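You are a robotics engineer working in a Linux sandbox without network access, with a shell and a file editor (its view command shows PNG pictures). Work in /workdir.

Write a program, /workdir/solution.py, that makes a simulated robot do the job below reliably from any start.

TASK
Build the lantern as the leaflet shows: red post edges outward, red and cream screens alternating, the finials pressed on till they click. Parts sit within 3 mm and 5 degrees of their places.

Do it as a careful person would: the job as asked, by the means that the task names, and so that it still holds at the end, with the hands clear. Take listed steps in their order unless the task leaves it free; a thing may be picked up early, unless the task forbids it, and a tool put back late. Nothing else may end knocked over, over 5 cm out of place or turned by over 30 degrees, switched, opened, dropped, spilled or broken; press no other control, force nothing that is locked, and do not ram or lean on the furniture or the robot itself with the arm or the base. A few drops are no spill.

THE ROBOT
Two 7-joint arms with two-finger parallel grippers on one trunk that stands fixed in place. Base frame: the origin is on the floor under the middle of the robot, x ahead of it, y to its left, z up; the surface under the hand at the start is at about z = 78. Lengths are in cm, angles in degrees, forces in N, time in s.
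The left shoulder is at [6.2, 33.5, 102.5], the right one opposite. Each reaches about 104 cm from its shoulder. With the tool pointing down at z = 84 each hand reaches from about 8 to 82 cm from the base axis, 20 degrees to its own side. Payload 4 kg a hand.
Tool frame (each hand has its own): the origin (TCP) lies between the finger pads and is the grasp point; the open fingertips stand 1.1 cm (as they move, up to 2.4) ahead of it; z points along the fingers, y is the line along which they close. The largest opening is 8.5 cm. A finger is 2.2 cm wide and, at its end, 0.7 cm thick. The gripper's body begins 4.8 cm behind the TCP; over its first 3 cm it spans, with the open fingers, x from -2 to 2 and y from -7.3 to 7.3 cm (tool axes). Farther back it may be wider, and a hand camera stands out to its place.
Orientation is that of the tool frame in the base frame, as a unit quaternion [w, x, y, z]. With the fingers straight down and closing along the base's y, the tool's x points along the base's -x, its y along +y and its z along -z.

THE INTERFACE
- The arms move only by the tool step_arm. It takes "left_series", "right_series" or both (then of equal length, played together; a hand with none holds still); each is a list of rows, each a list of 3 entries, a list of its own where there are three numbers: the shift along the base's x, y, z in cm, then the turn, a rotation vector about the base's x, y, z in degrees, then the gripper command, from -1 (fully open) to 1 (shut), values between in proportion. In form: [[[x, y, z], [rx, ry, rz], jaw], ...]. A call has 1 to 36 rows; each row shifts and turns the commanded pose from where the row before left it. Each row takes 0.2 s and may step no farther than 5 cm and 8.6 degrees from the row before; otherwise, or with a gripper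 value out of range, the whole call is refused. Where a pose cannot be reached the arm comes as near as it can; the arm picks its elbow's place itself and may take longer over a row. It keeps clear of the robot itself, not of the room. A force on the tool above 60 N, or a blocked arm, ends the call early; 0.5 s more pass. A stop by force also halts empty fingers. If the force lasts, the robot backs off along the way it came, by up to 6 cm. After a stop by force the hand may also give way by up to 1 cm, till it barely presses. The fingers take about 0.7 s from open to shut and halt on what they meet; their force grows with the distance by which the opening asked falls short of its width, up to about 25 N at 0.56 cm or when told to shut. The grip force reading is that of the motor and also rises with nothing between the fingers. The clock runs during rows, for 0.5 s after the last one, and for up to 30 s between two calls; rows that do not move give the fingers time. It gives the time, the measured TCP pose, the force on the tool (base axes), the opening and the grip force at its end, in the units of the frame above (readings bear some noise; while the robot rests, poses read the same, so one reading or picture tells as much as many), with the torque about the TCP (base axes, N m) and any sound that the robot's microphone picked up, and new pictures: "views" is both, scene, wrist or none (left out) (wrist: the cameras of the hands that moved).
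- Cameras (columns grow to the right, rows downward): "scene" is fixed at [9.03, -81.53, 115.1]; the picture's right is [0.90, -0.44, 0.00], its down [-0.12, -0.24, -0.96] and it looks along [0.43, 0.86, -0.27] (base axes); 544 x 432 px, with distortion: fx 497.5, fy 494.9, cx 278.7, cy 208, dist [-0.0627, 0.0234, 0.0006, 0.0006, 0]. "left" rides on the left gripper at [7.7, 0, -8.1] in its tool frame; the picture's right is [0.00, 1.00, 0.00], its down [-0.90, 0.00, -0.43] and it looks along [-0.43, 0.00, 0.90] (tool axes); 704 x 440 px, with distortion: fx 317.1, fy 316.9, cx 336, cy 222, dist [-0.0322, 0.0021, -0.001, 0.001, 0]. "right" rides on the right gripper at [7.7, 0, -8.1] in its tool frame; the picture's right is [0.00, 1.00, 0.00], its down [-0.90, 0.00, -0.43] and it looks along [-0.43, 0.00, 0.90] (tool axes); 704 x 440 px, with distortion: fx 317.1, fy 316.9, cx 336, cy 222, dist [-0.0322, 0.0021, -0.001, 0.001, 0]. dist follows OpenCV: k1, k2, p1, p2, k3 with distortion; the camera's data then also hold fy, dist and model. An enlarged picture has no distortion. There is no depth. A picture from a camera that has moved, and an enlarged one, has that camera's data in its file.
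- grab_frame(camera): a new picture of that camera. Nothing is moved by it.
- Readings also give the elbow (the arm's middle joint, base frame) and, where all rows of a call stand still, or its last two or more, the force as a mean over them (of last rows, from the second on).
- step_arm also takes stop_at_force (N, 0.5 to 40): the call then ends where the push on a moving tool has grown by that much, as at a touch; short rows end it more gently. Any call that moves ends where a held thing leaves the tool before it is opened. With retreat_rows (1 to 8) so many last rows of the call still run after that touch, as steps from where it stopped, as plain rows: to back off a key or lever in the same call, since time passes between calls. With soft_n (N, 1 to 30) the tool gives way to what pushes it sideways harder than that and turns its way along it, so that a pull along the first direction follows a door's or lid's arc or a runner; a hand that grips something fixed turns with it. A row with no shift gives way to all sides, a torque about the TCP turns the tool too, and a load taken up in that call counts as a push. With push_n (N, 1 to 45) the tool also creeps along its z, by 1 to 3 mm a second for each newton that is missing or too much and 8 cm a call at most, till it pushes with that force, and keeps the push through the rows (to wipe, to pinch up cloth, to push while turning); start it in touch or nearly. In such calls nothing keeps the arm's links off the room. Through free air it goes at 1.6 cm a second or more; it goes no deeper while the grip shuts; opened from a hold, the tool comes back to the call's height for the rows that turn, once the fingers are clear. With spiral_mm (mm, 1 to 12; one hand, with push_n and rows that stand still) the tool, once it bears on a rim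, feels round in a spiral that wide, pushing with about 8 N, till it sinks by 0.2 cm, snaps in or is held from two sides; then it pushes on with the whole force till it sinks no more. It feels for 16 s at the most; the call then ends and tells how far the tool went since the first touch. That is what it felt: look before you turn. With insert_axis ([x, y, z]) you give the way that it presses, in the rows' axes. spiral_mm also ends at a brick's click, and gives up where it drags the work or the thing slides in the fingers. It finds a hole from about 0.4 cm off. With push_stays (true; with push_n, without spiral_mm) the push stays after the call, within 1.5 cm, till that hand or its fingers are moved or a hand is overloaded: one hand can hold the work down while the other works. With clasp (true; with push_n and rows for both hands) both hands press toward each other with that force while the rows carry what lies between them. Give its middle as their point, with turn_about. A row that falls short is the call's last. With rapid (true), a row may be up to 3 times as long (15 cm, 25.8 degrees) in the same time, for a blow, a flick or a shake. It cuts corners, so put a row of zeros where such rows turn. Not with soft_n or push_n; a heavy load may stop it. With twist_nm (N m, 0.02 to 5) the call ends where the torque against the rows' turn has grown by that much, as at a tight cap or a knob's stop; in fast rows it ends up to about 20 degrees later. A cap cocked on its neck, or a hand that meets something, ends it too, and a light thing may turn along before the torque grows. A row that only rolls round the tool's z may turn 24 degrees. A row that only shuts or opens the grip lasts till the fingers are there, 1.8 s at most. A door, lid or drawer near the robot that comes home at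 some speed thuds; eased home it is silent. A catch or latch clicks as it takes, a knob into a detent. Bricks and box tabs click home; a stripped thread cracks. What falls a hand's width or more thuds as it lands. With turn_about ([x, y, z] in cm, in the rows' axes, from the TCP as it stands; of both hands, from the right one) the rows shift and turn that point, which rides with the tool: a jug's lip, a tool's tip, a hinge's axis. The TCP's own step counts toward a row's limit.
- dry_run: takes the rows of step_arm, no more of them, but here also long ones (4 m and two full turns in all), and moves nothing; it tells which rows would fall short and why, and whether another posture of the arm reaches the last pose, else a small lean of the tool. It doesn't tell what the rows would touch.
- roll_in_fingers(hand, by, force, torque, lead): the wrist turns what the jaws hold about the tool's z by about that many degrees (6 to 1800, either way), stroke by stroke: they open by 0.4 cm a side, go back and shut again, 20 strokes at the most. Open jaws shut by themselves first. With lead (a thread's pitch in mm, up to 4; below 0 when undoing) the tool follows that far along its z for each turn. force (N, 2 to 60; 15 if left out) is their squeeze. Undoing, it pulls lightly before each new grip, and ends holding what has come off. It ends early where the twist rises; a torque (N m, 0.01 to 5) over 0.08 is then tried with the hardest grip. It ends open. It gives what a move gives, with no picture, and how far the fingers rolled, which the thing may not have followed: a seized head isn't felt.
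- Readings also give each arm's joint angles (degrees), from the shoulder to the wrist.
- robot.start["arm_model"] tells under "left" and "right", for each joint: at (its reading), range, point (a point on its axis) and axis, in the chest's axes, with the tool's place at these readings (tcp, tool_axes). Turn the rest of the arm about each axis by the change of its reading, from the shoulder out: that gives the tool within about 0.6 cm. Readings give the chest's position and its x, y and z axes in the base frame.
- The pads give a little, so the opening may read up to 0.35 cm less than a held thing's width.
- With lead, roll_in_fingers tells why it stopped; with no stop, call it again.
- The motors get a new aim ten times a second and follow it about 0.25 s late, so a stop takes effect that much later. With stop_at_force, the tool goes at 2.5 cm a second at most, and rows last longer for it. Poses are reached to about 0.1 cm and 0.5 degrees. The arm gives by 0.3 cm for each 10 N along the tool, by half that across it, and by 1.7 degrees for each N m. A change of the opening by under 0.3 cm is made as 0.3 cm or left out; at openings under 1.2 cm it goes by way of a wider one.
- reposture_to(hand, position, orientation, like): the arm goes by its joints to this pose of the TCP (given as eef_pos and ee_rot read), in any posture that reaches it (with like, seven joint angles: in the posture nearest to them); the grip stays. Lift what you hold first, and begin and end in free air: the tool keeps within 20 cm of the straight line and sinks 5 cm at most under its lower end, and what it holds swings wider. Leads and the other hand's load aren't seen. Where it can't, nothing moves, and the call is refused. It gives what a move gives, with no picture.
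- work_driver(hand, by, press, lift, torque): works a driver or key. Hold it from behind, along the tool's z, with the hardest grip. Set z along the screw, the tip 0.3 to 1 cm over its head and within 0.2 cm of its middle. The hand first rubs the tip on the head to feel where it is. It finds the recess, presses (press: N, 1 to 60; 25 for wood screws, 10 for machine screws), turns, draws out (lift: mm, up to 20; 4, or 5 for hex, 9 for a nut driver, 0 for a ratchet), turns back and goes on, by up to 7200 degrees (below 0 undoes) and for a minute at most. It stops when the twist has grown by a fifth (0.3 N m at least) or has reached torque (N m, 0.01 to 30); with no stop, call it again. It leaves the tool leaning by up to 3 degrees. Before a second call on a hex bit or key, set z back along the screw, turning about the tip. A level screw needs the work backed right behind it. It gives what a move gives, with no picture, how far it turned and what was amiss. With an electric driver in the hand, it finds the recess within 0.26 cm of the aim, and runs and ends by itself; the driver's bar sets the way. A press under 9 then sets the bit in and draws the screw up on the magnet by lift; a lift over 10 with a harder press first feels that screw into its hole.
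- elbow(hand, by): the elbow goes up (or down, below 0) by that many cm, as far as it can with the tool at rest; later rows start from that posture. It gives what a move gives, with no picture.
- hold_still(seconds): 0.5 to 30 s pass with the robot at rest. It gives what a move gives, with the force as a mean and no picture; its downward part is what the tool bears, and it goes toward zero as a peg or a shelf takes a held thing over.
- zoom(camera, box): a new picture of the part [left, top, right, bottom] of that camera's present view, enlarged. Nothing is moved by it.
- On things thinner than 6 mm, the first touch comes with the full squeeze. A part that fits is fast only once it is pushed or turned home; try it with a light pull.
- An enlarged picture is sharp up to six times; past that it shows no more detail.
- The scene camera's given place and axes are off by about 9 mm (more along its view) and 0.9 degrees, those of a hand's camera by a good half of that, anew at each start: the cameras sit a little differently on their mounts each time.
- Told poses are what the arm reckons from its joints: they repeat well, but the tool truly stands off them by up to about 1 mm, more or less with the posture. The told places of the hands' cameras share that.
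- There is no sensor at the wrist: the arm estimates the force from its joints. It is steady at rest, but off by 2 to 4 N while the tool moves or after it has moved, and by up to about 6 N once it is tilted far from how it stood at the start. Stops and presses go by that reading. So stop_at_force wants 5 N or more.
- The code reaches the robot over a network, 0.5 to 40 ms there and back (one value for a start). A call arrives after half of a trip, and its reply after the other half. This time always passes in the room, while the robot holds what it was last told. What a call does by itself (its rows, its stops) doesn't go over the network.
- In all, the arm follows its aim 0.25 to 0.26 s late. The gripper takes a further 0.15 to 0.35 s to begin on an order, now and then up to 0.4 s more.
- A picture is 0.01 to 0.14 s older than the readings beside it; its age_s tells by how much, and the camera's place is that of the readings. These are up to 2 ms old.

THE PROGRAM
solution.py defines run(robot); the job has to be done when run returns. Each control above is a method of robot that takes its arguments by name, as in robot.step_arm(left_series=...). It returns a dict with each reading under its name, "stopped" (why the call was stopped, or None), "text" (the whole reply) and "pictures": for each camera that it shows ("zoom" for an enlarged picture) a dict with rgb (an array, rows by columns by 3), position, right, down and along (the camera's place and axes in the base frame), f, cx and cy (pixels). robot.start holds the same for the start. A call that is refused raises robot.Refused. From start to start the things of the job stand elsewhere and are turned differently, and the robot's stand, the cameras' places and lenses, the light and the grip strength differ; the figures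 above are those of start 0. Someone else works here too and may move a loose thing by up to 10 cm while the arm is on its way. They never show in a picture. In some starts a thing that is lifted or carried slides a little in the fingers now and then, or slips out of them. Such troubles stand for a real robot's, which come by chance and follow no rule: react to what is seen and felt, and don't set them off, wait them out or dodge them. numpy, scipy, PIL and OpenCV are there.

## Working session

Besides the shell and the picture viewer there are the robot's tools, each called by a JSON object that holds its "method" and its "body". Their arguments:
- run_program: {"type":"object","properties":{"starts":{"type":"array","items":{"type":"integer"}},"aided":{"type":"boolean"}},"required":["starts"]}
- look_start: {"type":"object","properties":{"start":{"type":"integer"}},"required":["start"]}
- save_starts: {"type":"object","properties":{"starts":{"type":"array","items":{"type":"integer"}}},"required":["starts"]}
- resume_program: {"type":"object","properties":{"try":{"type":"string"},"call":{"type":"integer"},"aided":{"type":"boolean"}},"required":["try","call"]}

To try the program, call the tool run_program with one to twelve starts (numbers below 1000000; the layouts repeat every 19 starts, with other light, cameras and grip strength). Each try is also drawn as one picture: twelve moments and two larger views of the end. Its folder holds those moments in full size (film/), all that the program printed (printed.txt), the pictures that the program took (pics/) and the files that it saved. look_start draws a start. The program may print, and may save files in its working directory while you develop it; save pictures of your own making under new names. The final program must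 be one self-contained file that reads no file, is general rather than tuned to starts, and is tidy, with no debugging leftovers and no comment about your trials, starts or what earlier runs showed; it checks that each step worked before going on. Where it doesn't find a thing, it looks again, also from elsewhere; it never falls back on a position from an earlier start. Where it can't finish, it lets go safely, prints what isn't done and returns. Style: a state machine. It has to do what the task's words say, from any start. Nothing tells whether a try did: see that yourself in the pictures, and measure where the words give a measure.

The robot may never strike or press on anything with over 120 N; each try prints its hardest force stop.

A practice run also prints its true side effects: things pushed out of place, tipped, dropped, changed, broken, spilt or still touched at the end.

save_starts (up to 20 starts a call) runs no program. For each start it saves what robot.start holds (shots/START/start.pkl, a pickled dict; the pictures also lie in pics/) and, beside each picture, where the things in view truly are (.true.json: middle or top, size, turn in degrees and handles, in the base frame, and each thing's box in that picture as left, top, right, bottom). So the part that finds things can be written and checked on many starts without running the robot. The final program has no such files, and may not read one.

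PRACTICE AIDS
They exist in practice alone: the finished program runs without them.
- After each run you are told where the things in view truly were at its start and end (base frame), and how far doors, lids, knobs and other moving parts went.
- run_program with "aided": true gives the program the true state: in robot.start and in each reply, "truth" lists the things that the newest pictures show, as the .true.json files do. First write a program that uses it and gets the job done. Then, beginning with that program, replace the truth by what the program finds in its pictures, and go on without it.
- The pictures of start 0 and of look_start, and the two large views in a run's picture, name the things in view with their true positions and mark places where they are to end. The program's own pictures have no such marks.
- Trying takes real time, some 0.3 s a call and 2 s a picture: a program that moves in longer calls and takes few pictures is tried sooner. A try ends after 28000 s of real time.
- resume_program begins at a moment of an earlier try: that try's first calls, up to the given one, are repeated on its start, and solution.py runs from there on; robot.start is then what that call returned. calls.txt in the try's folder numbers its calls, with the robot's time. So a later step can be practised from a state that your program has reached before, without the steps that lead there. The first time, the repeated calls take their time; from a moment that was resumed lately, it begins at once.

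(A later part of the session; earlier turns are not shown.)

```bash
cd /workdir; ls; ls src dev; wc -l src/*
```

```text
dev
pics
runs
shots
solution.py
src
start0
truth_all.txt
dev:
build.py
e1.py
e2.py
e3.py
e4.py
e5.py
e6.py
e7.py
events.py
lg.sh
mont.py
replay.py
sm.py
vl.py
xlib.py

src:
a_geometry.py
b_shapes.py
c_vision.py
d_arm.py
e_parts.py
f_bench.py
g_plan.py
h_job.py
z_debug.py
   311 src/a_geometry.py
   167 src/b_shapes.py
   351 src/c_vision.py
   352 src/d_arm.py
   242 src/e_parts.py
   291 src/f_bench.py
   112 src/g_plan.py
   478 src/h_job.py
   102 src/z_debug.py
  2406 total
```

```bash
cd /workdir; cat src/a_geometry.py src/b_shapes.py src/d_arm.py
```

```text
"""Builds the six-sided lantern in the leaflet's order.

Candle, posts, red screens, cream screens, top ring, finials.  Things are found by fitting
their outlines to the pictures of the hand cameras, whose mounts are measured first.  Every
part is looked at before it is taken, in the fingers before it is set in, and again after.
Lengths are in cm, angles in degrees, forces in N.
"""
import enum
import functools
import itertools
import math

import cv2
import numpy as np
from scipy import ndimage
from scipy.spatial.transform import Rotation

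# ------------------------------------------------------------------------------ geometry

UP = np.array([0.0, 0.0, 1.0])
TOOL_DOWN = np.diag([-1.0, 1.0, -1.0])


def vec(*values):
    return np.array(values, float)


def norm(v):
    return np.linalg.norm(v, axis=-1)


def unit(v):
    return v / np.maximum(norm(v), 1e-12)[..., None]


def wrap(angle, period=360.0):
    return (angle + period / 2) % period - period / 2


def heading(angle):
    return vec(math.cos(math.radians(angle)), math.sin(math.radians(angle)), 0)


def azimuth(v):
    return math.degrees(math.atan2(v[1], v[0]))


def angle_between(a, b):
    return math.degrees(math.acos(np.clip(unit(a) @ unit(b), -1, 1)))


def turn(rotvec):
    """The matrix of a rotation vector."""
    return cv2.Rodrigues(np.radians(np.asarray(rotvec, float)))[0]


def rotvec_of(matrix):
    return np.degrees(Rotation.from_matrix(matrix).as_rotvec())


def swing(a, b):
    """The shortest rotation that takes direction a to direction b."""
    return turn(unit(np.cross(a, b)) * angle_between(a, b))


def tool_axes(yaw, tilt=0.0):
    """Fingers down, closing across the heading yaw, then tipped toward that heading."""
    return turn([0, 0, yaw]) @ turn([0, -tilt, 0]) @ TOOL_DOWN


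class Pose:
    """A frame: its origin p and its axes, the columns of R."""

    def __init__(self, p=(0, 0, 0), R=None):
        self.p = np.array(p, float)
        self.R = np.eye(3) if R is None else R

    @staticmethod
    def flat(p, yaw=0.0):
        return Pose(p, turn([0, 0, yaw]))

    @staticmethod
    def lying(p, direction):
        """A frame whose z lies level along the heading and whose x points up."""
        z = heading(direction)
        return Pose(p, np.column_stack([UP, np.cross(z, UP), z]))

    def __matmul__(self, other):
        if isinstance(other, Pose):
            return Pose(self.p + self.R @ other.p, self.R @ other.R)
        return np.asarray(other, float) @ self.R.T + self.p

    def inv(self):
        return Pose(-self.p @ self.R, self.R.T)

    def shifted(self, shift):
        return Pose(self.p + shift, self.R)

    def raised(self, height):
        return self.shifted(height * UP)

    def backed(self, distance):
        return self.shifted(-distance * self.axis)

    def spun(self, yaw):
        """Turned about its own z."""
        return Pose(self.p, self.R @ turn([0, 0, yaw]))

    def turned(self, rotation, about):
        return Pose(about + rotation @ (self.p - about), rotation @ self.R)

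    def nudged(self, step, frame):
        """Moved by three shifts and three turns in the given frame."""
        return frame @ Pose(step[:3], turn(step[3:])) @ frame.inv() @ self

    def angle_to(self, other):
        return float(norm(rotvec_of(self.R.T @ other.R)))

    @property
    def yaw(self):
        return azimuth(self.R[:, 0])

    @property
    def axis(self):
        return self.R[:, 2]

    @property
    def lean(self):
        return angle_between(self.axis, UP)


def polygon(radius, sides=6, phase=0.0):
    return np.array([radius * heading(phase + 360 * k / sides)[:2] for k in range(sides)])


CIRCLE = polygon(1.0, 48)


def rectangle(x0, x1, y0, y1):
    return np.array([[x0, y0], [x1, y0], [x1, y1], [x0, y1]], float)


def placed(corners, yaw, shift=(0, 0)):
    """A flat outline, shifted and then turned about the origin."""
    return (corners + shift) @ turn([0, 0, yaw])[:2, :2].T


class Prism:
    """A convex outline (anticlockwise) between two heights, kept as its bounding planes."""

    def __init__(self, corners, low, high):
        along = unit(np.roll(corners, -1, 0) - corners)
        sides = np.column_stack([along[:, 1], -along[:, 0], 0 * along[:, 0]])
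        self.normals = np.vstack([sides, UP, -UP])
        self.offsets = np.r_[(sides[:, :2] * corners).sum(1), high, -low]
        self.plan, self.low, self.high = corners, low, high
        self.corners = np.array([[x, y, z] for z in (low, high) for x, y in corners])

    def distance(self, points):
        """Never more than the true distance; below zero inside."""
        beyond = points @ self.normals.T - self.offsets
        side, level = beyond[..., :-2].max(-1), beyond[..., -2:].max(-1)
        return np.where((side > 0) & (level > 0), np.hypot(side, level), np.maximum(side, level))

    def hides(self, points, eye, grow):
        """Which sight lines from the points to the eye pass through it."""
        start = points @ self.normals.T - self.offsets - grow
        rate = (self.normals @ eye - self.offsets - grow) - start
        crossing = -start / np.where(np.abs(rate) < 1e-9, 1e-9, rate)
        enter = np.where(rate < 0, crossing, 0).max(1)
        leave = np.where(rate >= 0, crossing, 1).min(1)
        return np.maximum(enter, 0) < np.minimum(leave, 1)


class Shape:
    """What a thing shows (edges and turned surfaces about z) and what it fills (prisms)."""

    def __init__(self):
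        self.edges, self.profiles, self.prisms = [], [], []

    def loop(self, corners, z):
        points = np.column_stack([corners, np.full(len(corners), float(z))])
        self.edges += list(zip(points, np.roll(points, -1, 0)))
        return self

    def uprights(self, corners, low, high):
        self.edges += [(vec(x, y, low), vec(x, y, high)) for x, y in corners]
        return self

    def solid(self, corners, low, high):
        self.prisms.append(Prism(corners, low, high))
        return self

    def block(self, corners, low, high):
        self.loop(corners, low).loop(corners, high).uprights(corners, low, high)
        return self.solid(corners, low, high)

    def turned(self, profile, centre=(0, 0)):
        """An upright round surface, given as (height, radius) pairs from below."""
        self.profiles.append((np.array(profile, float), vec(*centre, 0)))
        return self

    def add(self, other, pose, shown=True):
        """Joins an upright shape to it, or only what that fills."""
        if shown:
            self.edges += [(pose @ a, pose @ b) for a, b in other.edges]
            self.profiles += [(profile, pose @ centre) for profile, centre in other.profiles]
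        for prism in other.prisms:
            self.solid(placed(prism.plan, pose.yaw) + pose.p[:2], prism.low + pose.p[2], prism.high + pose.p[2])
        return self

    def corners(self):
        return np.vstack([prism.corners for prism in self.prisms])

    def balls(self):
        """Points along the edges of its prisms, as balls without a radius."""
        points = []
        for prism in self.prisms:
            low, high = np.split(prism.corners, 2)
            for a, b in zip([*low, *high, *low], [*np.roll(low, 1, 0), *np.roll(high, 1, 0), *high]):
                points.append(np.linspace(a, b, 2 + int(norm(b - a) / 1.5)))
        points = np.unique(np.vstack(points).round(2), axis=0)
        return np.column_stack([points, np.zeros(len(points))])

    def outline(self, eye, step):
        """Points on its edges and contours as seen from the eye, with their directions."""
        points, tangents = [], []
        if self.edges:
            starts, ends = np.swapaxes(self.edges, 0, 1)
            counts = np.clip(np.rint(norm(ends - starts) / step), 1, 24).astype(int)
            owner = np.repeat(np.arange(len(counts)), counts)
            shares = (np.arange(len(owner)) - (np.cumsum(counts) - counts)[owner] + 0.5) / counts[owner]
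            points.append(starts[owner] + shares[:, None] * (ends - starts)[owner])
            tangents.append(unit(ends - starts)[owner])
        for profile, centre in self.profiles:
            contour = turned_contour(profile, eye - centre, step)
            points.append(contour[0] + centre)
            tangents.append(contour[1])
        return np.vstack(points), np.vstack(tangents)


def cones(profile):
    """For each stretch of a surface about z, the points of the two circles that bound it."""
    rings = [np.column_stack([radius * CIRCLE, np.full(len(CIRCLE), z)]) for z, radius in profile]
    return [np.vstack(pair) for pair in zip(rings, rings[1:])]


def turned_contour(profile, eye, step):
    """The silhouette of a surface about z: the rim of the union of its cones, as seen."""
    forward = unit(vec(0, 0, profile[:, 0].mean()) - eye)
    right = unit(np.cross(forward, vec(0.31, 0.53, 0.79)))
    screen = np.column_stack([right, np.cross(forward, right)])
    points, tangents, outside, hulls = [], [], [], []

    def flatten(world):
        return (world - eye) @ screen / ((world - eye) @ forward)[:, None] * norm(eye)

    for cone in cones(profile):
        rim = cone[cv2.convexHull(np.float32(100 * flatten(cone)), returnPoints=False)[:, 0]]
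        sides, hull = np.roll(rim, -1, 0) - rim, flatten(rim)
        outward = unit(np.roll(hull, -1, 0) - hull)[:, ::-1] * [1, -1]
        ends = np.cumsum(norm(sides))
        marks = np.arange(step / 2, ends[-1], step)
        index = np.searchsorted(ends, marks)
        tangents.append(unit(sides)[index])
        points.append((rim + sides)[index] - tangents[-1] * (ends[index] - marks)[:, None])
        outside.append(flatten(points[-1]) + 0.02 * outward[index])
        hulls.append((outward, (outward * hull).sum(1)))
    outside = np.vstack(outside)
    seen = np.all([(outside @ outward.T - offsets).max(1) > 0 for outward, offsets in hulls], axis=0)
    return np.vstack(points)[seen], np.vstack(tangents)[seen]


class Thing:
    """A shape at a pose."""

    def __init__(self, shape, pose, colour=None):
        self.shape, self.pose, self.colour = shape, pose, colour

    def at(self, pose):
        return Thing(self.shape, pose, self.colour)

    def distance(self, points):
        local = self.pose.inv() @ points
        return np.min([prism.distance(local) for prism in self.shape.prisms], axis=0)

    def hides(self, points, eye, grow):
        frame = self.pose.inv()
        local, eye = frame @ points, frame @ eye
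        return np.any([prism.hides(local, eye, grow) for prism in self.shape.prisms], axis=0)

    @property
    def corners(self):
        return self.pose @ self.shape.corners

    @property
    def middle(self):
        corners = self.shape.corners
        return self.pose @ ((corners.min(0) + corners.max(0)) / 2)

    @property
    def balls(self):
        return np.column_stack([self.pose @ self.shape.balls[:, :3], self.shape.balls[:, 3]])

    @property
    def lying(self):
        return self.pose.lean > 45


# --------------------------------------------------------------------- the kit and the hand

TABLE_Z = 78.0
BOARD = 0.8                 # thickness of the trays
RACK_TOP = 2.5              # the posts' block, over the table
BASE_HEIGHT = 2.7
WELL_DEPTH = 1.5
SOCKET_RADIUS = 8.0         # the circle of the posts
BAY_RADIUS = SOCKET_RADIUS * math.cos(math.radians(30))
POST_BODY, TENON, PIN = 12.0, 1.5, 2.0
SCREEN_WIDTH, SCREEN_THICK, SCREEN_HEIGHT = 7.0, 0.4, 11.8
RING_THICK, RING_REST = 1.0, 2.0
CANDLE_RADIUS, CANDLE_BODY, CANDLE_HEIGHT = 2.0, 5.7, 8.1
FINIAL_RADIUS, FINIAL_HEIGHT = 0.9, 2.47

RACK_PLACES = [(x, y) for x in (-3.5, 3.5) for y in (-7, 0, 7)]
PEG_PLACES = [(x, y) for x in (-17.5, -11.5) for y in (-1.5, 3.5, 8.5)]
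SLOT_ROWS = (12.5, 17.0, 21.5)
SLOT_PLACES = [(x, y) for x in SLOT_ROWS for y in (-5.2, 5.2)]
POST_BOARD = rectangle(-20.5, 6.5, -11, 11)
SCREEN_BOARD = rectangle(-9, 24, -11, 11)


def make_base():
    """Origin in the middle of its top, x toward a socket."""
    shape = Shape().loop(polygon(9.7), 0).solid(polygon(9.7), -BASE_HEIGHT, 0)
    shape.solid(polygon(10.2), -BASE_HEIGHT, -1.8).loop(polygon(2.12, 24), 0)
    for k in range(6):
        shape.loop(placed(rectangle(-0.55, 0.55, -0.45, 0.45), 60 * k, (SOCKET_RADIUS, 0)), 0)
    return shape


def make_ring():
    """Origin in the middle of its underside, x toward a hole."""
    outer, inner = polygon(9.8), polygon(5.73, 6, 30)
    shape = Shape().loop(outer, RING_THICK).loop(inner, RING_THICK)
    for k in range(6):
        shape.loop(placed(rectangle(-0.45, 0.45, -0.45, 0.45), 60 * k, (SOCKET_RADIUS, 0)), RING_THICK)
        piece = np.array([inner[5], 8.487 * heading(-30)[:2], outer[0], 8.487 * heading(30)[:2], inner[0]])
        shape.solid(placed(piece, 60 * k), 0, RING_THICK)
    return shape


def make_pin():
    """The brass pin on a post, in the post's frame."""
    top = POST_BODY + PIN
    shape = Shape().turned([(POST_BODY + 0.3, 0.345), (top - 0.25, 0.345), (top, 0.225)])
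    return shape.loop(polygon(0.225, 12), top).solid(polygon(0.34, 8), POST_BODY, top - 0.2)


def make_post():
    """Origin at its shoulder, x toward the red edge, z toward the pin."""
    half = np.array([[0.007, 1.188], [-0.283, 1.02], [0.007, 0.518],
                     [-0.452, 0.253], [-0.742, 0.755], [-0.98, 0.618]])
    section = np.vstack([[[0.693, 0]], half, [[-0.624, 0]], half[::-1] * [1, -1]])
    shape = Shape().loop(section, POST_BODY).loop(section, 0)
    shape.uprights(section[[1, 2, 5, 6, 8, 9, 12, 13]], 0, POST_BODY)
    shape.uprights([[0.79, 0], [0.575, 0.205], [0.575, -0.205]], 0.2, POST_BODY - 0.2)
    shape.solid(section[[0, 1, 6, 8, 13]], 0, POST_BODY)
    return shape.block(rectangle(-0.5, 0.5, -0.4, 0.4), -TENON, 0).add(make_pin(), Pose())


def make_screen():
    """Origin in the middle of its foot, x square to its faces."""
    plan = rectangle(-SCREEN_THICK / 2, SCREEN_THICK / 2, -SCREEN_WIDTH / 2, SCREEN_WIDTH / 2)
    shape = Shape().block(plan, 0, SCREEN_HEIGHT)
    panel = rectangle(-SCREEN_WIDTH / 2 + 0.6, SCREEN_WIDTH / 2 - 0.6, 0.6, SCREEN_HEIGHT - 0.6)
    for x in (-SCREEN_THICK / 2, SCREEN_THICK / 2):
        corners = np.column_stack([np.full(4, x), panel])
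        shape.edges += list(zip(corners, np.roll(corners, -1, 0)))
    return shape


def make_flame():
    shape = Shape().turned([(6.2, 0.45), (6.5, 0.5), (CANDLE_HEIGHT, 0.08)])
    return shape.solid(polygon(0.42), CANDLE_BODY, 6.8).solid(polygon(0.08), 6.8, CANDLE_HEIGHT)


def make_candle():
    shape = Shape().turned([(0, CANDLE_RADIUS), (CANDLE_BODY, CANDLE_RADIUS)])
    return shape.solid(polygon(CANDLE_RADIUS, 12), 0, CANDLE_BODY).add(make_flame(), Pose())


def make_finial():
    shape = Shape().turned([(0, 0.78), (0.2, FINIAL_RADIUS), (1.33, FINIAL_RADIUS), (1.72, 0.61),
                            (2.04, 0.6), (FINIAL_HEIGHT, 0.17)])
    return shape.solid(polygon(0.88, 12), 0.1, 1.4).solid(polygon(0.58, 8), 1.4, 2.3)

< truncated lines 400-543 >
...     if speeds.sum() >= marks[-1]:
            break
    rows = []
    for mark in np.cumsum(speeds) / speeds.sum() * marks[-1]:
        k = min(np.searchsorted(marks, mark), len(lengths)) - 1
        rows.append(blend(poses[k], poses[k + 1])[0]((mark - marks[k]) / lengths[k]))
    return rows


def rows_through(start, legs):
    """Rows along the legs, with a row of rest at each corner."""
    rows = []
    for poses in legs:
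        last = rows[-1] if rows else start
        if len(poses) > 1 or norm(poses[0].p - last.p) > 0.03 or last.angle_to(poses[0]) > 0.2:
            rows += paced(last, poses) + poses[-1:]
    return rows or legs[-1]


class Arm:
    """One arm with its gripper and camera."""

    def __init__(self, rig, side):
        self.rig, self.side = rig, side
        self.sign = 1 if side == "left" else -1
        start = rig.reading
        chest = Pose(start["chest position"], np.transpose(start["chest axes"]))
        column, shoulder = start["arm_model"][side]["point"][:2]
        self.shoulder = chest @ [column[0], column[1], shoulder[2]]
        picture = start["pictures"][side]
        self.lens = self.pose.inv() @ picture["position"]
        self.gaze = self.pose.R.T @ picture["along"]
        self.aim = self.pose        # the pose asked for
        self.mount = Pose()         # correction of the camera's told place
        self.wood = None            # the trays' colour in this camera
        self.gap = OPEN             # the opening asked for
        self.load = None            # the thing held, in the tool frame
        self.width = 0.0            # the opening on it
        self.dropped_at = None      # where a part slipped out
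        self.latest = None          # the newest whole picture
        self.rest = Pose(self.shoulder + vec(33, 8 * self.sign, 8), tool_axes(-60 * self.sign + 180))

    def read(self, name):
        return self.rig.reading[f"{self.side}_{name}"]

    @property
    def pose(self):
        w, x, y, z = self.read("ee_rot")
        return Pose(self.read("eef_pos"), Rotation.from_quat([x, y, z, w]).as_matrix())

    @property
    def held(self):
        return self.load.at(self.pose @ self.load.pose)

    def balls(self, gap=None):
        if self.load:
            return np.vstack([hand_balls(self.width), self.load.balls])
        return hand_balls(max(self.gap, gap or 0))

    # kinematics

    def joints(self, poses):
        """The joint angles with the elbow on top, and the wrist's distance from the shoulder."""
        def angle(a, b, about):
            return np.degrees(np.arctan2((np.cross(a, b) * about).sum(-1), (a * b).sum(-1)))

        axes = np.array([pose.R for pose in poses])
        fingers = axes[:, :, 2]
        to_wrist = np.array([pose.p for pose in poses]) - WRIST * fingers - self.shoulder
        line, span = unit(to_wrist), np.clip(norm(to_wrist), 12, 73.4)[:, None]
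        hinge = unit(np.cross(UP, line))
        foot = (UPPER_ARM ** 2 - FOREARM ** 2 + span ** 2) / (2 * span)
        upper = unit(foot * line + np.sqrt(UPPER_ARM ** 2 - foot ** 2) * np.cross(line, hinge))
        fore = unit(span * line - UPPER_ARM * upper)
        bend = unit(np.cross(fore, fingers))
        angles = np.column_stack([-np.degrees(np.arctan2(line[:, 1], line[:, 0])), angle(UP, upper, hinge),
                                  0 * line[:, 0], angle(upper, fore, hinge), angle(hinge, bend, fore),
                                  angle(fore, fingers, bend), angle(bend, -axes[:, :, 1], fingers)])
        angles[:, ::2] *= self.sign
        return angles, norm(to_wrist)

    def strain(self, poses, moving=False):
        """0 for easy poses, 1 at the edge of what the arm can do.  A way is followed from
        the present joint angles on, so that no wrist joint is wound past its end."""
        angles, span = self.joints(poses)
        rolls = angles[:, [4, 6]]
        if moving:
            rolls = np.unwrap(rolls, period=360, axis=0)
            rolls += 360 * np.round((np.array(self.read("joint angles"))[[4, 6]] - rolls[0]) / 360)
        shares = [(NEAREST + 5 - span) / 5, (span - FARTHEST + 7) / 7, (np.abs(rolls[:, 0]) - 115) / 40,
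                  (45 - angles[:, 5]) / 25, (angles[:, 5] - 104) / 11, (np.abs(rolls[:, 1]) - 125) / 70]
        return np.maximum(np.max(shares, axis=0), 0)

    def within_reach(self, pose):
        """The pose, leaned outward if it is too far or shifted outward if it is too near."""
        to_wrist = pose.p - WRIST * pose.axis - self.shoulder
        if norm(to_wrist) > FARTHEST - 1:
            outward = pose.p - self.shoulder
            cosine = (outward @ outward + WRIST ** 2 - (FARTHEST - 1) ** 2) / (2 * norm(outward) * WRIST)
            lean = angle_between(pose.axis, outward) - math.degrees(math.acos(min(cosine, 1)))
            return pose.turned(turn(unit(np.cross(pose.axis, outward)) * lean), pose.p)
        level = norm(to_wrist[:2])
        least = math.sqrt(max((NEAREST + 2) ** 2 - to_wrist[2] ** 2, 15 ** 2))
        return pose.shifted(np.r_[to_wrist[:2], 0] / level * max(least - level, 0))

    # motion

    def rows(self, start, poses):
        """Rows through the poses, as finely as the arm takes them, and the pose where they end."""
        rows, jaw = [], float(np.clip(1 - 2 * self.gap / OPEN, -1, 1))
        for pose in poses:
            shift, spin = (pose.p - start.p).round(2), rotvec_of(pose.R @ start.R.T).round(1)
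            start = Pose(start.p + shift, turn(spin) @ start.R)
            rows.append([shift.tolist(), spin.tolist(), jaw])
        return rows, start

    def follow(self, poses, **options):
        """Goes through the poses, a row each; tells whether something stopped it."""
        if norm(poses[0].p - self.aim.p) > ROW_SHIFT or poses[0].angle_to(self.aim) > ROW_TURN:
            poses = paced(self.aim, poses[:1]) + poses[1:]
        for first in range(0, len(poses), ROWS):
            rows, end = self.rows(self.aim, poses[first:first + ROWS])
            stopped = self.rig.call("step_arm", **{f"{self.side}_series": rows}, **options)["stopped"]
            far, pressing = norm(end.p - self.pose.p) > 0.25, norm(self.read("wrist_force")) > 3
            self.aim = blend(self.pose, end)[0](0 if stopped else 0.85 if not far else 1 if pressing else 0.5)
            self.check_load()
            if stopped:
                return True
        return False

    def check_load(self):
        if self.load and self.read("opening") < 0.5 * self.width:
            self.dropped_at, self.load = self.pose.p, None
            raise Setback("the part slipped out of the fingers")

    def arrive(self, rows):
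        goal = rows[-1]
        if self.follow(rows):
            raise Setback(f"the {self.side} hand was stopped on its way")
        if norm(self.pose.p - goal.p) > 0.8 or self.pose.angle_to(goal) > 4:
            raise Setback(f"the {self.side} hand fell short")

    def move(self, *goals):
        """Short straight moves through room known to be free."""
        self.arrive(rows_through(self.pose, [leg(a, b) for a, b in zip([self.pose, *goals], goals)]))

    def feel(self, goal, force, careful=(0.0, 1.0), pace=0.2):
        """Goes straight toward the goal till it meets that force, in rows of that pace over its
        first and last stretch; gives the distance left."""
        start = self.aim if norm(self.aim.p - self.pose.p) < 0.25 else self.pose
        at, length = blend(start, goal)[0], max(norm(goal.p - start.p), 1e-3)
        marks = [0.0]
        while marks[-1] < length:
            fast = min(1.0, length - careful[1] - marks[-1]) if marks[-1] >= careful[0] else 0
            marks.append(marks[-1] + max(pace, fast))
        self.follow([at(min(mark / length, 1)) for mark in marks[1:]], stop_at_force=force)
        return float((goal.p - self.pose.p) @ (goal.p - start.p)) / length

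    def set_gap(self, gap):
        """Moves the fingers alone; gives the opening they come to."""
        if norm(self.aim.p - self.pose.p) > 0.25:
            self.follow([self.pose])
        self.gap = min(gap, OPEN)
        self.follow([self.aim])
        return self.read("opening")

    def let_go(self, gap):
        self.load = None
        self.set_gap(gap)

    def ways(self, goal, balls, obstacles):
        """Ways to the goal that keep clear of the obstacles, lowest first, as lists of legs."""
        start = self.pose
        room = np.minimum(clearance(balls, [start, goal], obstacles), MARGIN) - 0.2
        ease = max(1.0, *(self.strain([start, goal]) + 0.05))
        for rise, way_round in itertools.product((None, 0, 3, 6, 9, 13, 17, 22, 28), (0, 1)):
            if rise is None:
                legs = [leg(start, goal, way_round)]
                from_ends = np.array([[norm(pose.p - end.p) for end in (start, goal)] for pose in legs[0]])
                needs = [np.minimum((room + 0.3 * from_ends).min(1), MARGIN - 0.2)]
            else:
                height = max(start.p[2], goal.p[2]) + rise
                corners = [start, start.raised(height - start.p[2]), goal.raised(height - goal.p[2]), goal]
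                legs = [leg(a, b, way) for a, b, way in zip(corners, corners[1:], (0, way_round, 0))]
                needs = [min(room[0], 0.6), MARGIN - 0.2, min(room[1], 0.6)]
            legs = [[self.within_reach(pose) for pose in poses] for poses in legs]
            legs[-1][-1] = goal
            strain = self.strain([start] + sum(legs, []), moving=True)
            if strain[1:].max() <= max(ease, strain[0] + 0.05) and all(
                    np.all(clearance(balls, poses, obstacles) >= need) for poses, need in zip(legs, needs)):
                yield legs

    def travel(self, goal, obstacles, gap=None):
        """Goes to the goal round the obstacles, bringing empty fingers to that opening."""
        if norm(goal.p - self.pose.p) < 0.15 and goal.angle_to(self.pose) < 0.6 and gap in (None, self.gap):
            return
        for attempt in range(2):
            for legs in itertools.islice(self.ways(goal, self.balls(gap), obstacles), 3):
                rows = rows_through(self.pose, legs)
                if self.can_follow(rows):
                    self.gap = self.gap if gap is None else gap
                    self.arrive(rows)
                    return
            if attempt == 0:
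                self.unwind(obstacles)
        raise Setback(f"the {self.side} arm finds no way there")

    def can_follow(self, poses):
        stride = math.ceil(len(poses) / ROWS)
        rows = self.rows(self.pose, poses[::-stride][::-1])[0]
        return "fall short" not in self.rig.call("dry_run", **{f"{self.side}_series": rows})["text"]

    def is_wound(self):
        """Whether the elbow has wandered far from the top."""
        actual = np.array(self.read("joint angles"))
        plain = self.joints([self.pose])[0][0]
        return abs(actual[2]) > 110 or np.abs(wrap(actual - plain)[4:]).max() > 22

    def unwind(self, obstacles):
        """Rises into free air and takes the posture with the elbow on top."""
        for rise in range(0, 40, 4):
            high = self.within_reach(self.pose.raised(rise))
            if clearance(self.balls(), [high], obstacles, 12)[0] >= 10:
                break
        if rise:
            self.move(high)
        upright = self.within_reach(Pose(high.p, swing(high.axis, -UP) @ high.R))
        goal = min((upright.turned(turn([0, 0, yaw]), upright.p) for yaw in (0, 30, -30, 60, -60)),
                   key=lambda pose: round(self.strain([pose])[0], 1))
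        x, y, z, w = Rotation.from_matrix(goal.R).as_quat()
        self.rig.call("reposture_to", hand=self.side, position=goal.p.tolist(), orientation=[w, x, y, z],
                      like=self.joints([goal])[0][0].tolist())
        self.aim = self.pose
        self.check_load()

    # camera

    def view_of(self, picture):
        return View(picture, self.pose, self.read("opening"), self.lens, self.mount)

    def look(self):
        self.latest = self.view_of(self.rig.call("grab_frame", camera=self.side)["pictures"][self.side])
        return self.latest

    def zoom(self, point, size):
        """An enlarged picture, size cm high, round the point."""
        moved = self.latest is None or norm(self.latest.tool.p - self.pose.p) > 0.1
        whole = self.look() if moved or self.latest.tool.angle_to(self.pose) > 0.3 else self.latest
        high = np.clip(size * whole.scale(point), whole.size[1] / 6, whole.size[1])
        half = whole.size * high / whole.size[1] / 2
        centre = np.clip(whole.project(point), half, whole.size - half)
        box = [int(value) for value in np.r_[centre - half, centre + half]]
        return self.view_of(self.rig.call("zoom", camera=self.side, box=box)["pictures"]["zoom"])

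    def see_load(self, views, aside, others):
        """Measures how the part sits in the fingers.  The hand's own views show whether it has
        slid sideways; whether it has slid up or down or turned is judged only with views from aside."""
        held, pads = self.held, self.pose @ Pose([0, 0, fingertip(self.width) - 1])
        others = [*others, Thing(fingers_shape(self.width), self.pose)]
        steps = slides(np.arange(-0.95, 0.96, 0.05), (0, -1.2, 1.2, -2.5, 2.5, -4, 4, -6, 6) if aside else (0,))
        far, rise, angle = norm(steps[:, :3]), steps[:, :3] @ pads.R[2], np.abs(steps[:, 4])
        doubt = 0.1 * (1 - np.exp(-0.5 * (far / 0.14) ** 2)) + 0.1 * far ** 2 + 0.15 * (angle > 0) + 0.02 * angle
        doubt += np.minimum(15 * rise ** 2, 0.15 if aside else 3)
        blurs = {**dict.fromkeys(views, 0.06), **dict.fromkeys(aside, 0.13)}
        step = steps[np.argmax(slide_merits(held, blurs, others, pads, steps) - doubt)]
        held = held.at(held.pose.nudged(step, pads))
        held = fit(held, views, (0.015, 0.05, 0.015, 0.2, 0.05, 0.5), others, pads)[0]
        steps = slides(np.arange(-0.12, 0.125, 0.01))
        merits = slide_merits(held, dict.fromkeys(views, 0.025), others, pads, steps)
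        step = steps[np.argmax(merits - 3 * norm(steps) ** 2 - 30 * (steps[:, :3] @ pads.R[2]) ** 2)]
        self.load = held.at(self.pose.inv() @ held.pose.nudged(step, pads))

    def sees(self, pose, points, others):
        """The share of the points that the camera would show from that pose of the tool."""
        eye, blocks = pose @ self.lens, [Thing(fingers_shape(self.width if self.load else self.gap), pose), *others]
        if self.load:
            blocks.append(self.load.at(pose @ self.load.pose))
        seen = unit(points - eye) @ (pose.R @ self.gaze) > math.cos(math.radians(32))
        for thing in blocks:
            seen &= ~thing.hides(points, eye, 0.1 if thing not in others else -0.05)
        return seen.mean()

    def facing(self, point, distance, yaw, tilt):
        """The tool's pose with the camera that far from the point and looking at it."""
        axes = tool_axes(yaw, tilt)
        return Pose(point - axes @ (distance * self.gaze + self.lens), axes)
```

```bash
cd /workdir; sed -n 88,170p src/b_shapes.py; sed -n 1,62p src/d_arm.py
```

```text
def make_post_tray():
    """Origin on the table amid the posts, x away from the finials' pegs."""
    shape = Shape().loop(POST_BOARD, BOARD).solid(POST_BOARD, 0, BOARD)
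    block = rectangle(-6.5, 6.5, -11, 11)
    shape.loop(block, RACK_TOP).solid(block, 0, RACK_TOP)
    for place in PEG_PLACES:
        shape.solid(polygon(0.3) + place, 0, BOARD + 0.9)
    return shape


def make_screen_tray():
    """Origin on the table under the ring's place, x toward the screens."""
    shape = Shape().loop(SCREEN_BOARD, BOARD).solid(SCREEN_BOARD, 0, BOARD)
    for y in (-4, 4):
        shape.solid(rectangle(-8, 8, y - 0.6, y + 0.6), 0, RING_REST)
    for x in SLOT_ROWS:
        shape.solid(rectangle(x - 0.8, x + 0.8, -10, 10), 0, 2.8)
    return shape


BASE, RING, POST, SCREEN = make_base(), make_ring(), make_post(), make_screen()
CANDLE, FLAME, FINIAL, POST_PIN = make_candle(), make_flame(), make_finial(), make_pin()
POST_TRAY, SCREEN_TRAY = make_post_tray(), make_screen_tray()

HAND = Shape().solid(rectangle(-5, 10, -8, 8), -36, 3)
UNKNOWN = Shape().solid(rectangle(0, 120, -90, 90), 0, 24)      # what may stand on a table not yet seen
OPEN = 8.5


def fingertip(opening):
    """How far the fingertips stand ahead of the TCP."""
    return math.sqrt(5.715 ** 2 - (opening / 2 - 0.6) ** 2) - 3.295


@functools.lru_cache(maxsize=64)
def fingers_shape(opening):
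    """The two fingers as they block the hand camera's view, in the tool frame."""
    shape, tip, inner = Shape(), fingertip(opening), opening / 2
    for sign in (1, -1):
        for half, y0, y1, z0, z1 in ((1.1, inner, inner + 0.65, tip - 3.8, tip),
                                     (0.75, inner, inner + 1.25, tip - 4.2, tip - 0.65),
                                     (1.4, inner, inner + 2.6, tip - 8, tip - 3.6),
                                     (1.95, inner + 1.6, 7.3, -10, tip - 4.2)):
            shape.solid(rectangle(-half, half, *sorted((sign * y0, sign * y1))), z0, z1)
    return shape


@functools.lru_cache(maxsize=64)
def hand_balls(opening):
    """The hand as balls (x, y, z, radius) in the tool frame; the pads' corners are sharp."""
    tip, inner, balls = fingertip(opening), opening / 2, []
    knuckle = vec(6.0, -6.2 - 2.5 * opening / OPEN)
    for sign in (1, -1):
        balls += [(x, sign * (inner + y), tip - z, 0) for x in np.linspace(-1.1, 1.1, 7)
                  for y in (0, 0.33, 0.65) for z in (0, 0.6, 1.3, 2.4, 3.8) if z == 0 or y != 0.33]
        balls += [(x, sign * (inner + 1.25), tip - z, 0) for x in (-0.75, 0, 0.75) for z in (0.65, 1.5, 3)]
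        balls += [(x, sign * y, z, 1.0) for x in (-0.9, 0.9)
                  for y, z in np.linspace(vec(inner + 1.4, tip - 4.8), knuckle, 5)]
        balls += [(0, sign * y, -6.9, 2.1) for y in (1, 3)] + [(5.2, sign * 2.6, -14.5, 2.8)]
    balls += [(0, 0, -z, 4.6) for z in (12.5, 16, 20, 24, 28, 32)]
    balls += [(x, 0, -9.8, 2.2) for x in (-3.2, 0, 3.2)] + [(7.8, 0, -9.4, 2.2), (6, 0, -11.5, 2)]
    return np.array(balls)


def clearance(balls, poses, obstacles, enough=4.0):
    """For each pose, the least gap between the balls and the obstacles or the table."""
    centres = np.array([pose @ balls[:, :3] for pose in poses])
    radii = np.broadcast_to(balls[:, 3], centres.shape[:2])
    gaps = np.minimum(centres[..., 2] - TABLE_Z - radii, enough)
    for obstacle in obstacles:
        corners = obstacle.corners
        beyond = np.maximum(corners.min(0) - centres, centres - corners.max(0)).max(-1)
        near = beyond - radii < gaps
        if near.any():
            gaps[near] = np.minimum(gaps[near], obstacle.distance(centres[near]) - radii[near])
    return gaps.min(1)


# ---------------------------------------------------------------------------------- arms

UPPER_ARM, FOREARM, WRIST = 42.1, 31.4, 30.95
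NEAREST, FARTHEST = 26.0, 73.0      # the wrist from the shoulder
MARGIN = 2.0                        # room left round things on the way
ROW_SHIFT, ROW_TURN, ROWS = 4.5, 8.2, 36


class Setback(Exception):
    """Something did not go as planned."""


class Rig:
    """The robot and its newest readings."""

    def __init__(self, robot):
        self.robot, self.reading, self.clicks = robot, robot.start, 0

    def call(self, name, **arguments):
        try:
            reply = getattr(self.robot, name)(**arguments)
        except self.robot.Refused as refusal:
            raise Setback(f"{name} was refused: {refusal}") from refusal
        if "left_eef_pos" in reply:
            self.reading = reply
        heard = [line for line in reply["text"].splitlines() if "heard" in line]
        self.clicks += any("snap" in line or "click" in line for line in heard)
        return reply


def blend(start, goal, way_round=0):
    """The poses from start to goal, as a function of the share of the way.

    The fingers' direction swings the short way; the roll about them may go the long way round.
    """
    def parts(pose):
        swung = swing(-UP, pose.axis)
        return rotvec_of(swung), azimuth(swung.T @ -pose.R[:, 0])

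    (swing0, yaw0), (swing1, yaw1) = parts(start), parts(goal)
    roll = wrap(yaw1 - yaw0)
    roll -= way_round * math.copysign(360, roll)

    def at(share):
        axes = turn(swing0 + share * (swing1 - swing0)) @ tool_axes(yaw0 + share * roll)
        return Pose(start.p + share * (goal.p - start.p), axes)

    return at, math.hypot(roll, norm(swing1 - swing0))


def leg(start, goal, way_round=0, stride=2.0):
    """Poses from start (left out) to goal, near enough together to be checked."""
    at, angle = blend(start, goal, way_round)
    count = max(1, math.ceil(norm(goal.p - start.p) / stride), math.ceil(angle / 7.5))
    return [at((k + 1) / count) for k in range(count)]


def paced(start, poses):
    """The same way as rows the arm can take, easing in and out."""
    poses = [start] + poses
    lengths = [max(norm(b.p - a.p) / ROW_SHIFT, a.angle_to(b) / ROW_TURN, 1e-6) for a, b in zip(poses, poses[1:])]
    marks = np.r_[0, np.cumsum(lengths)]
```

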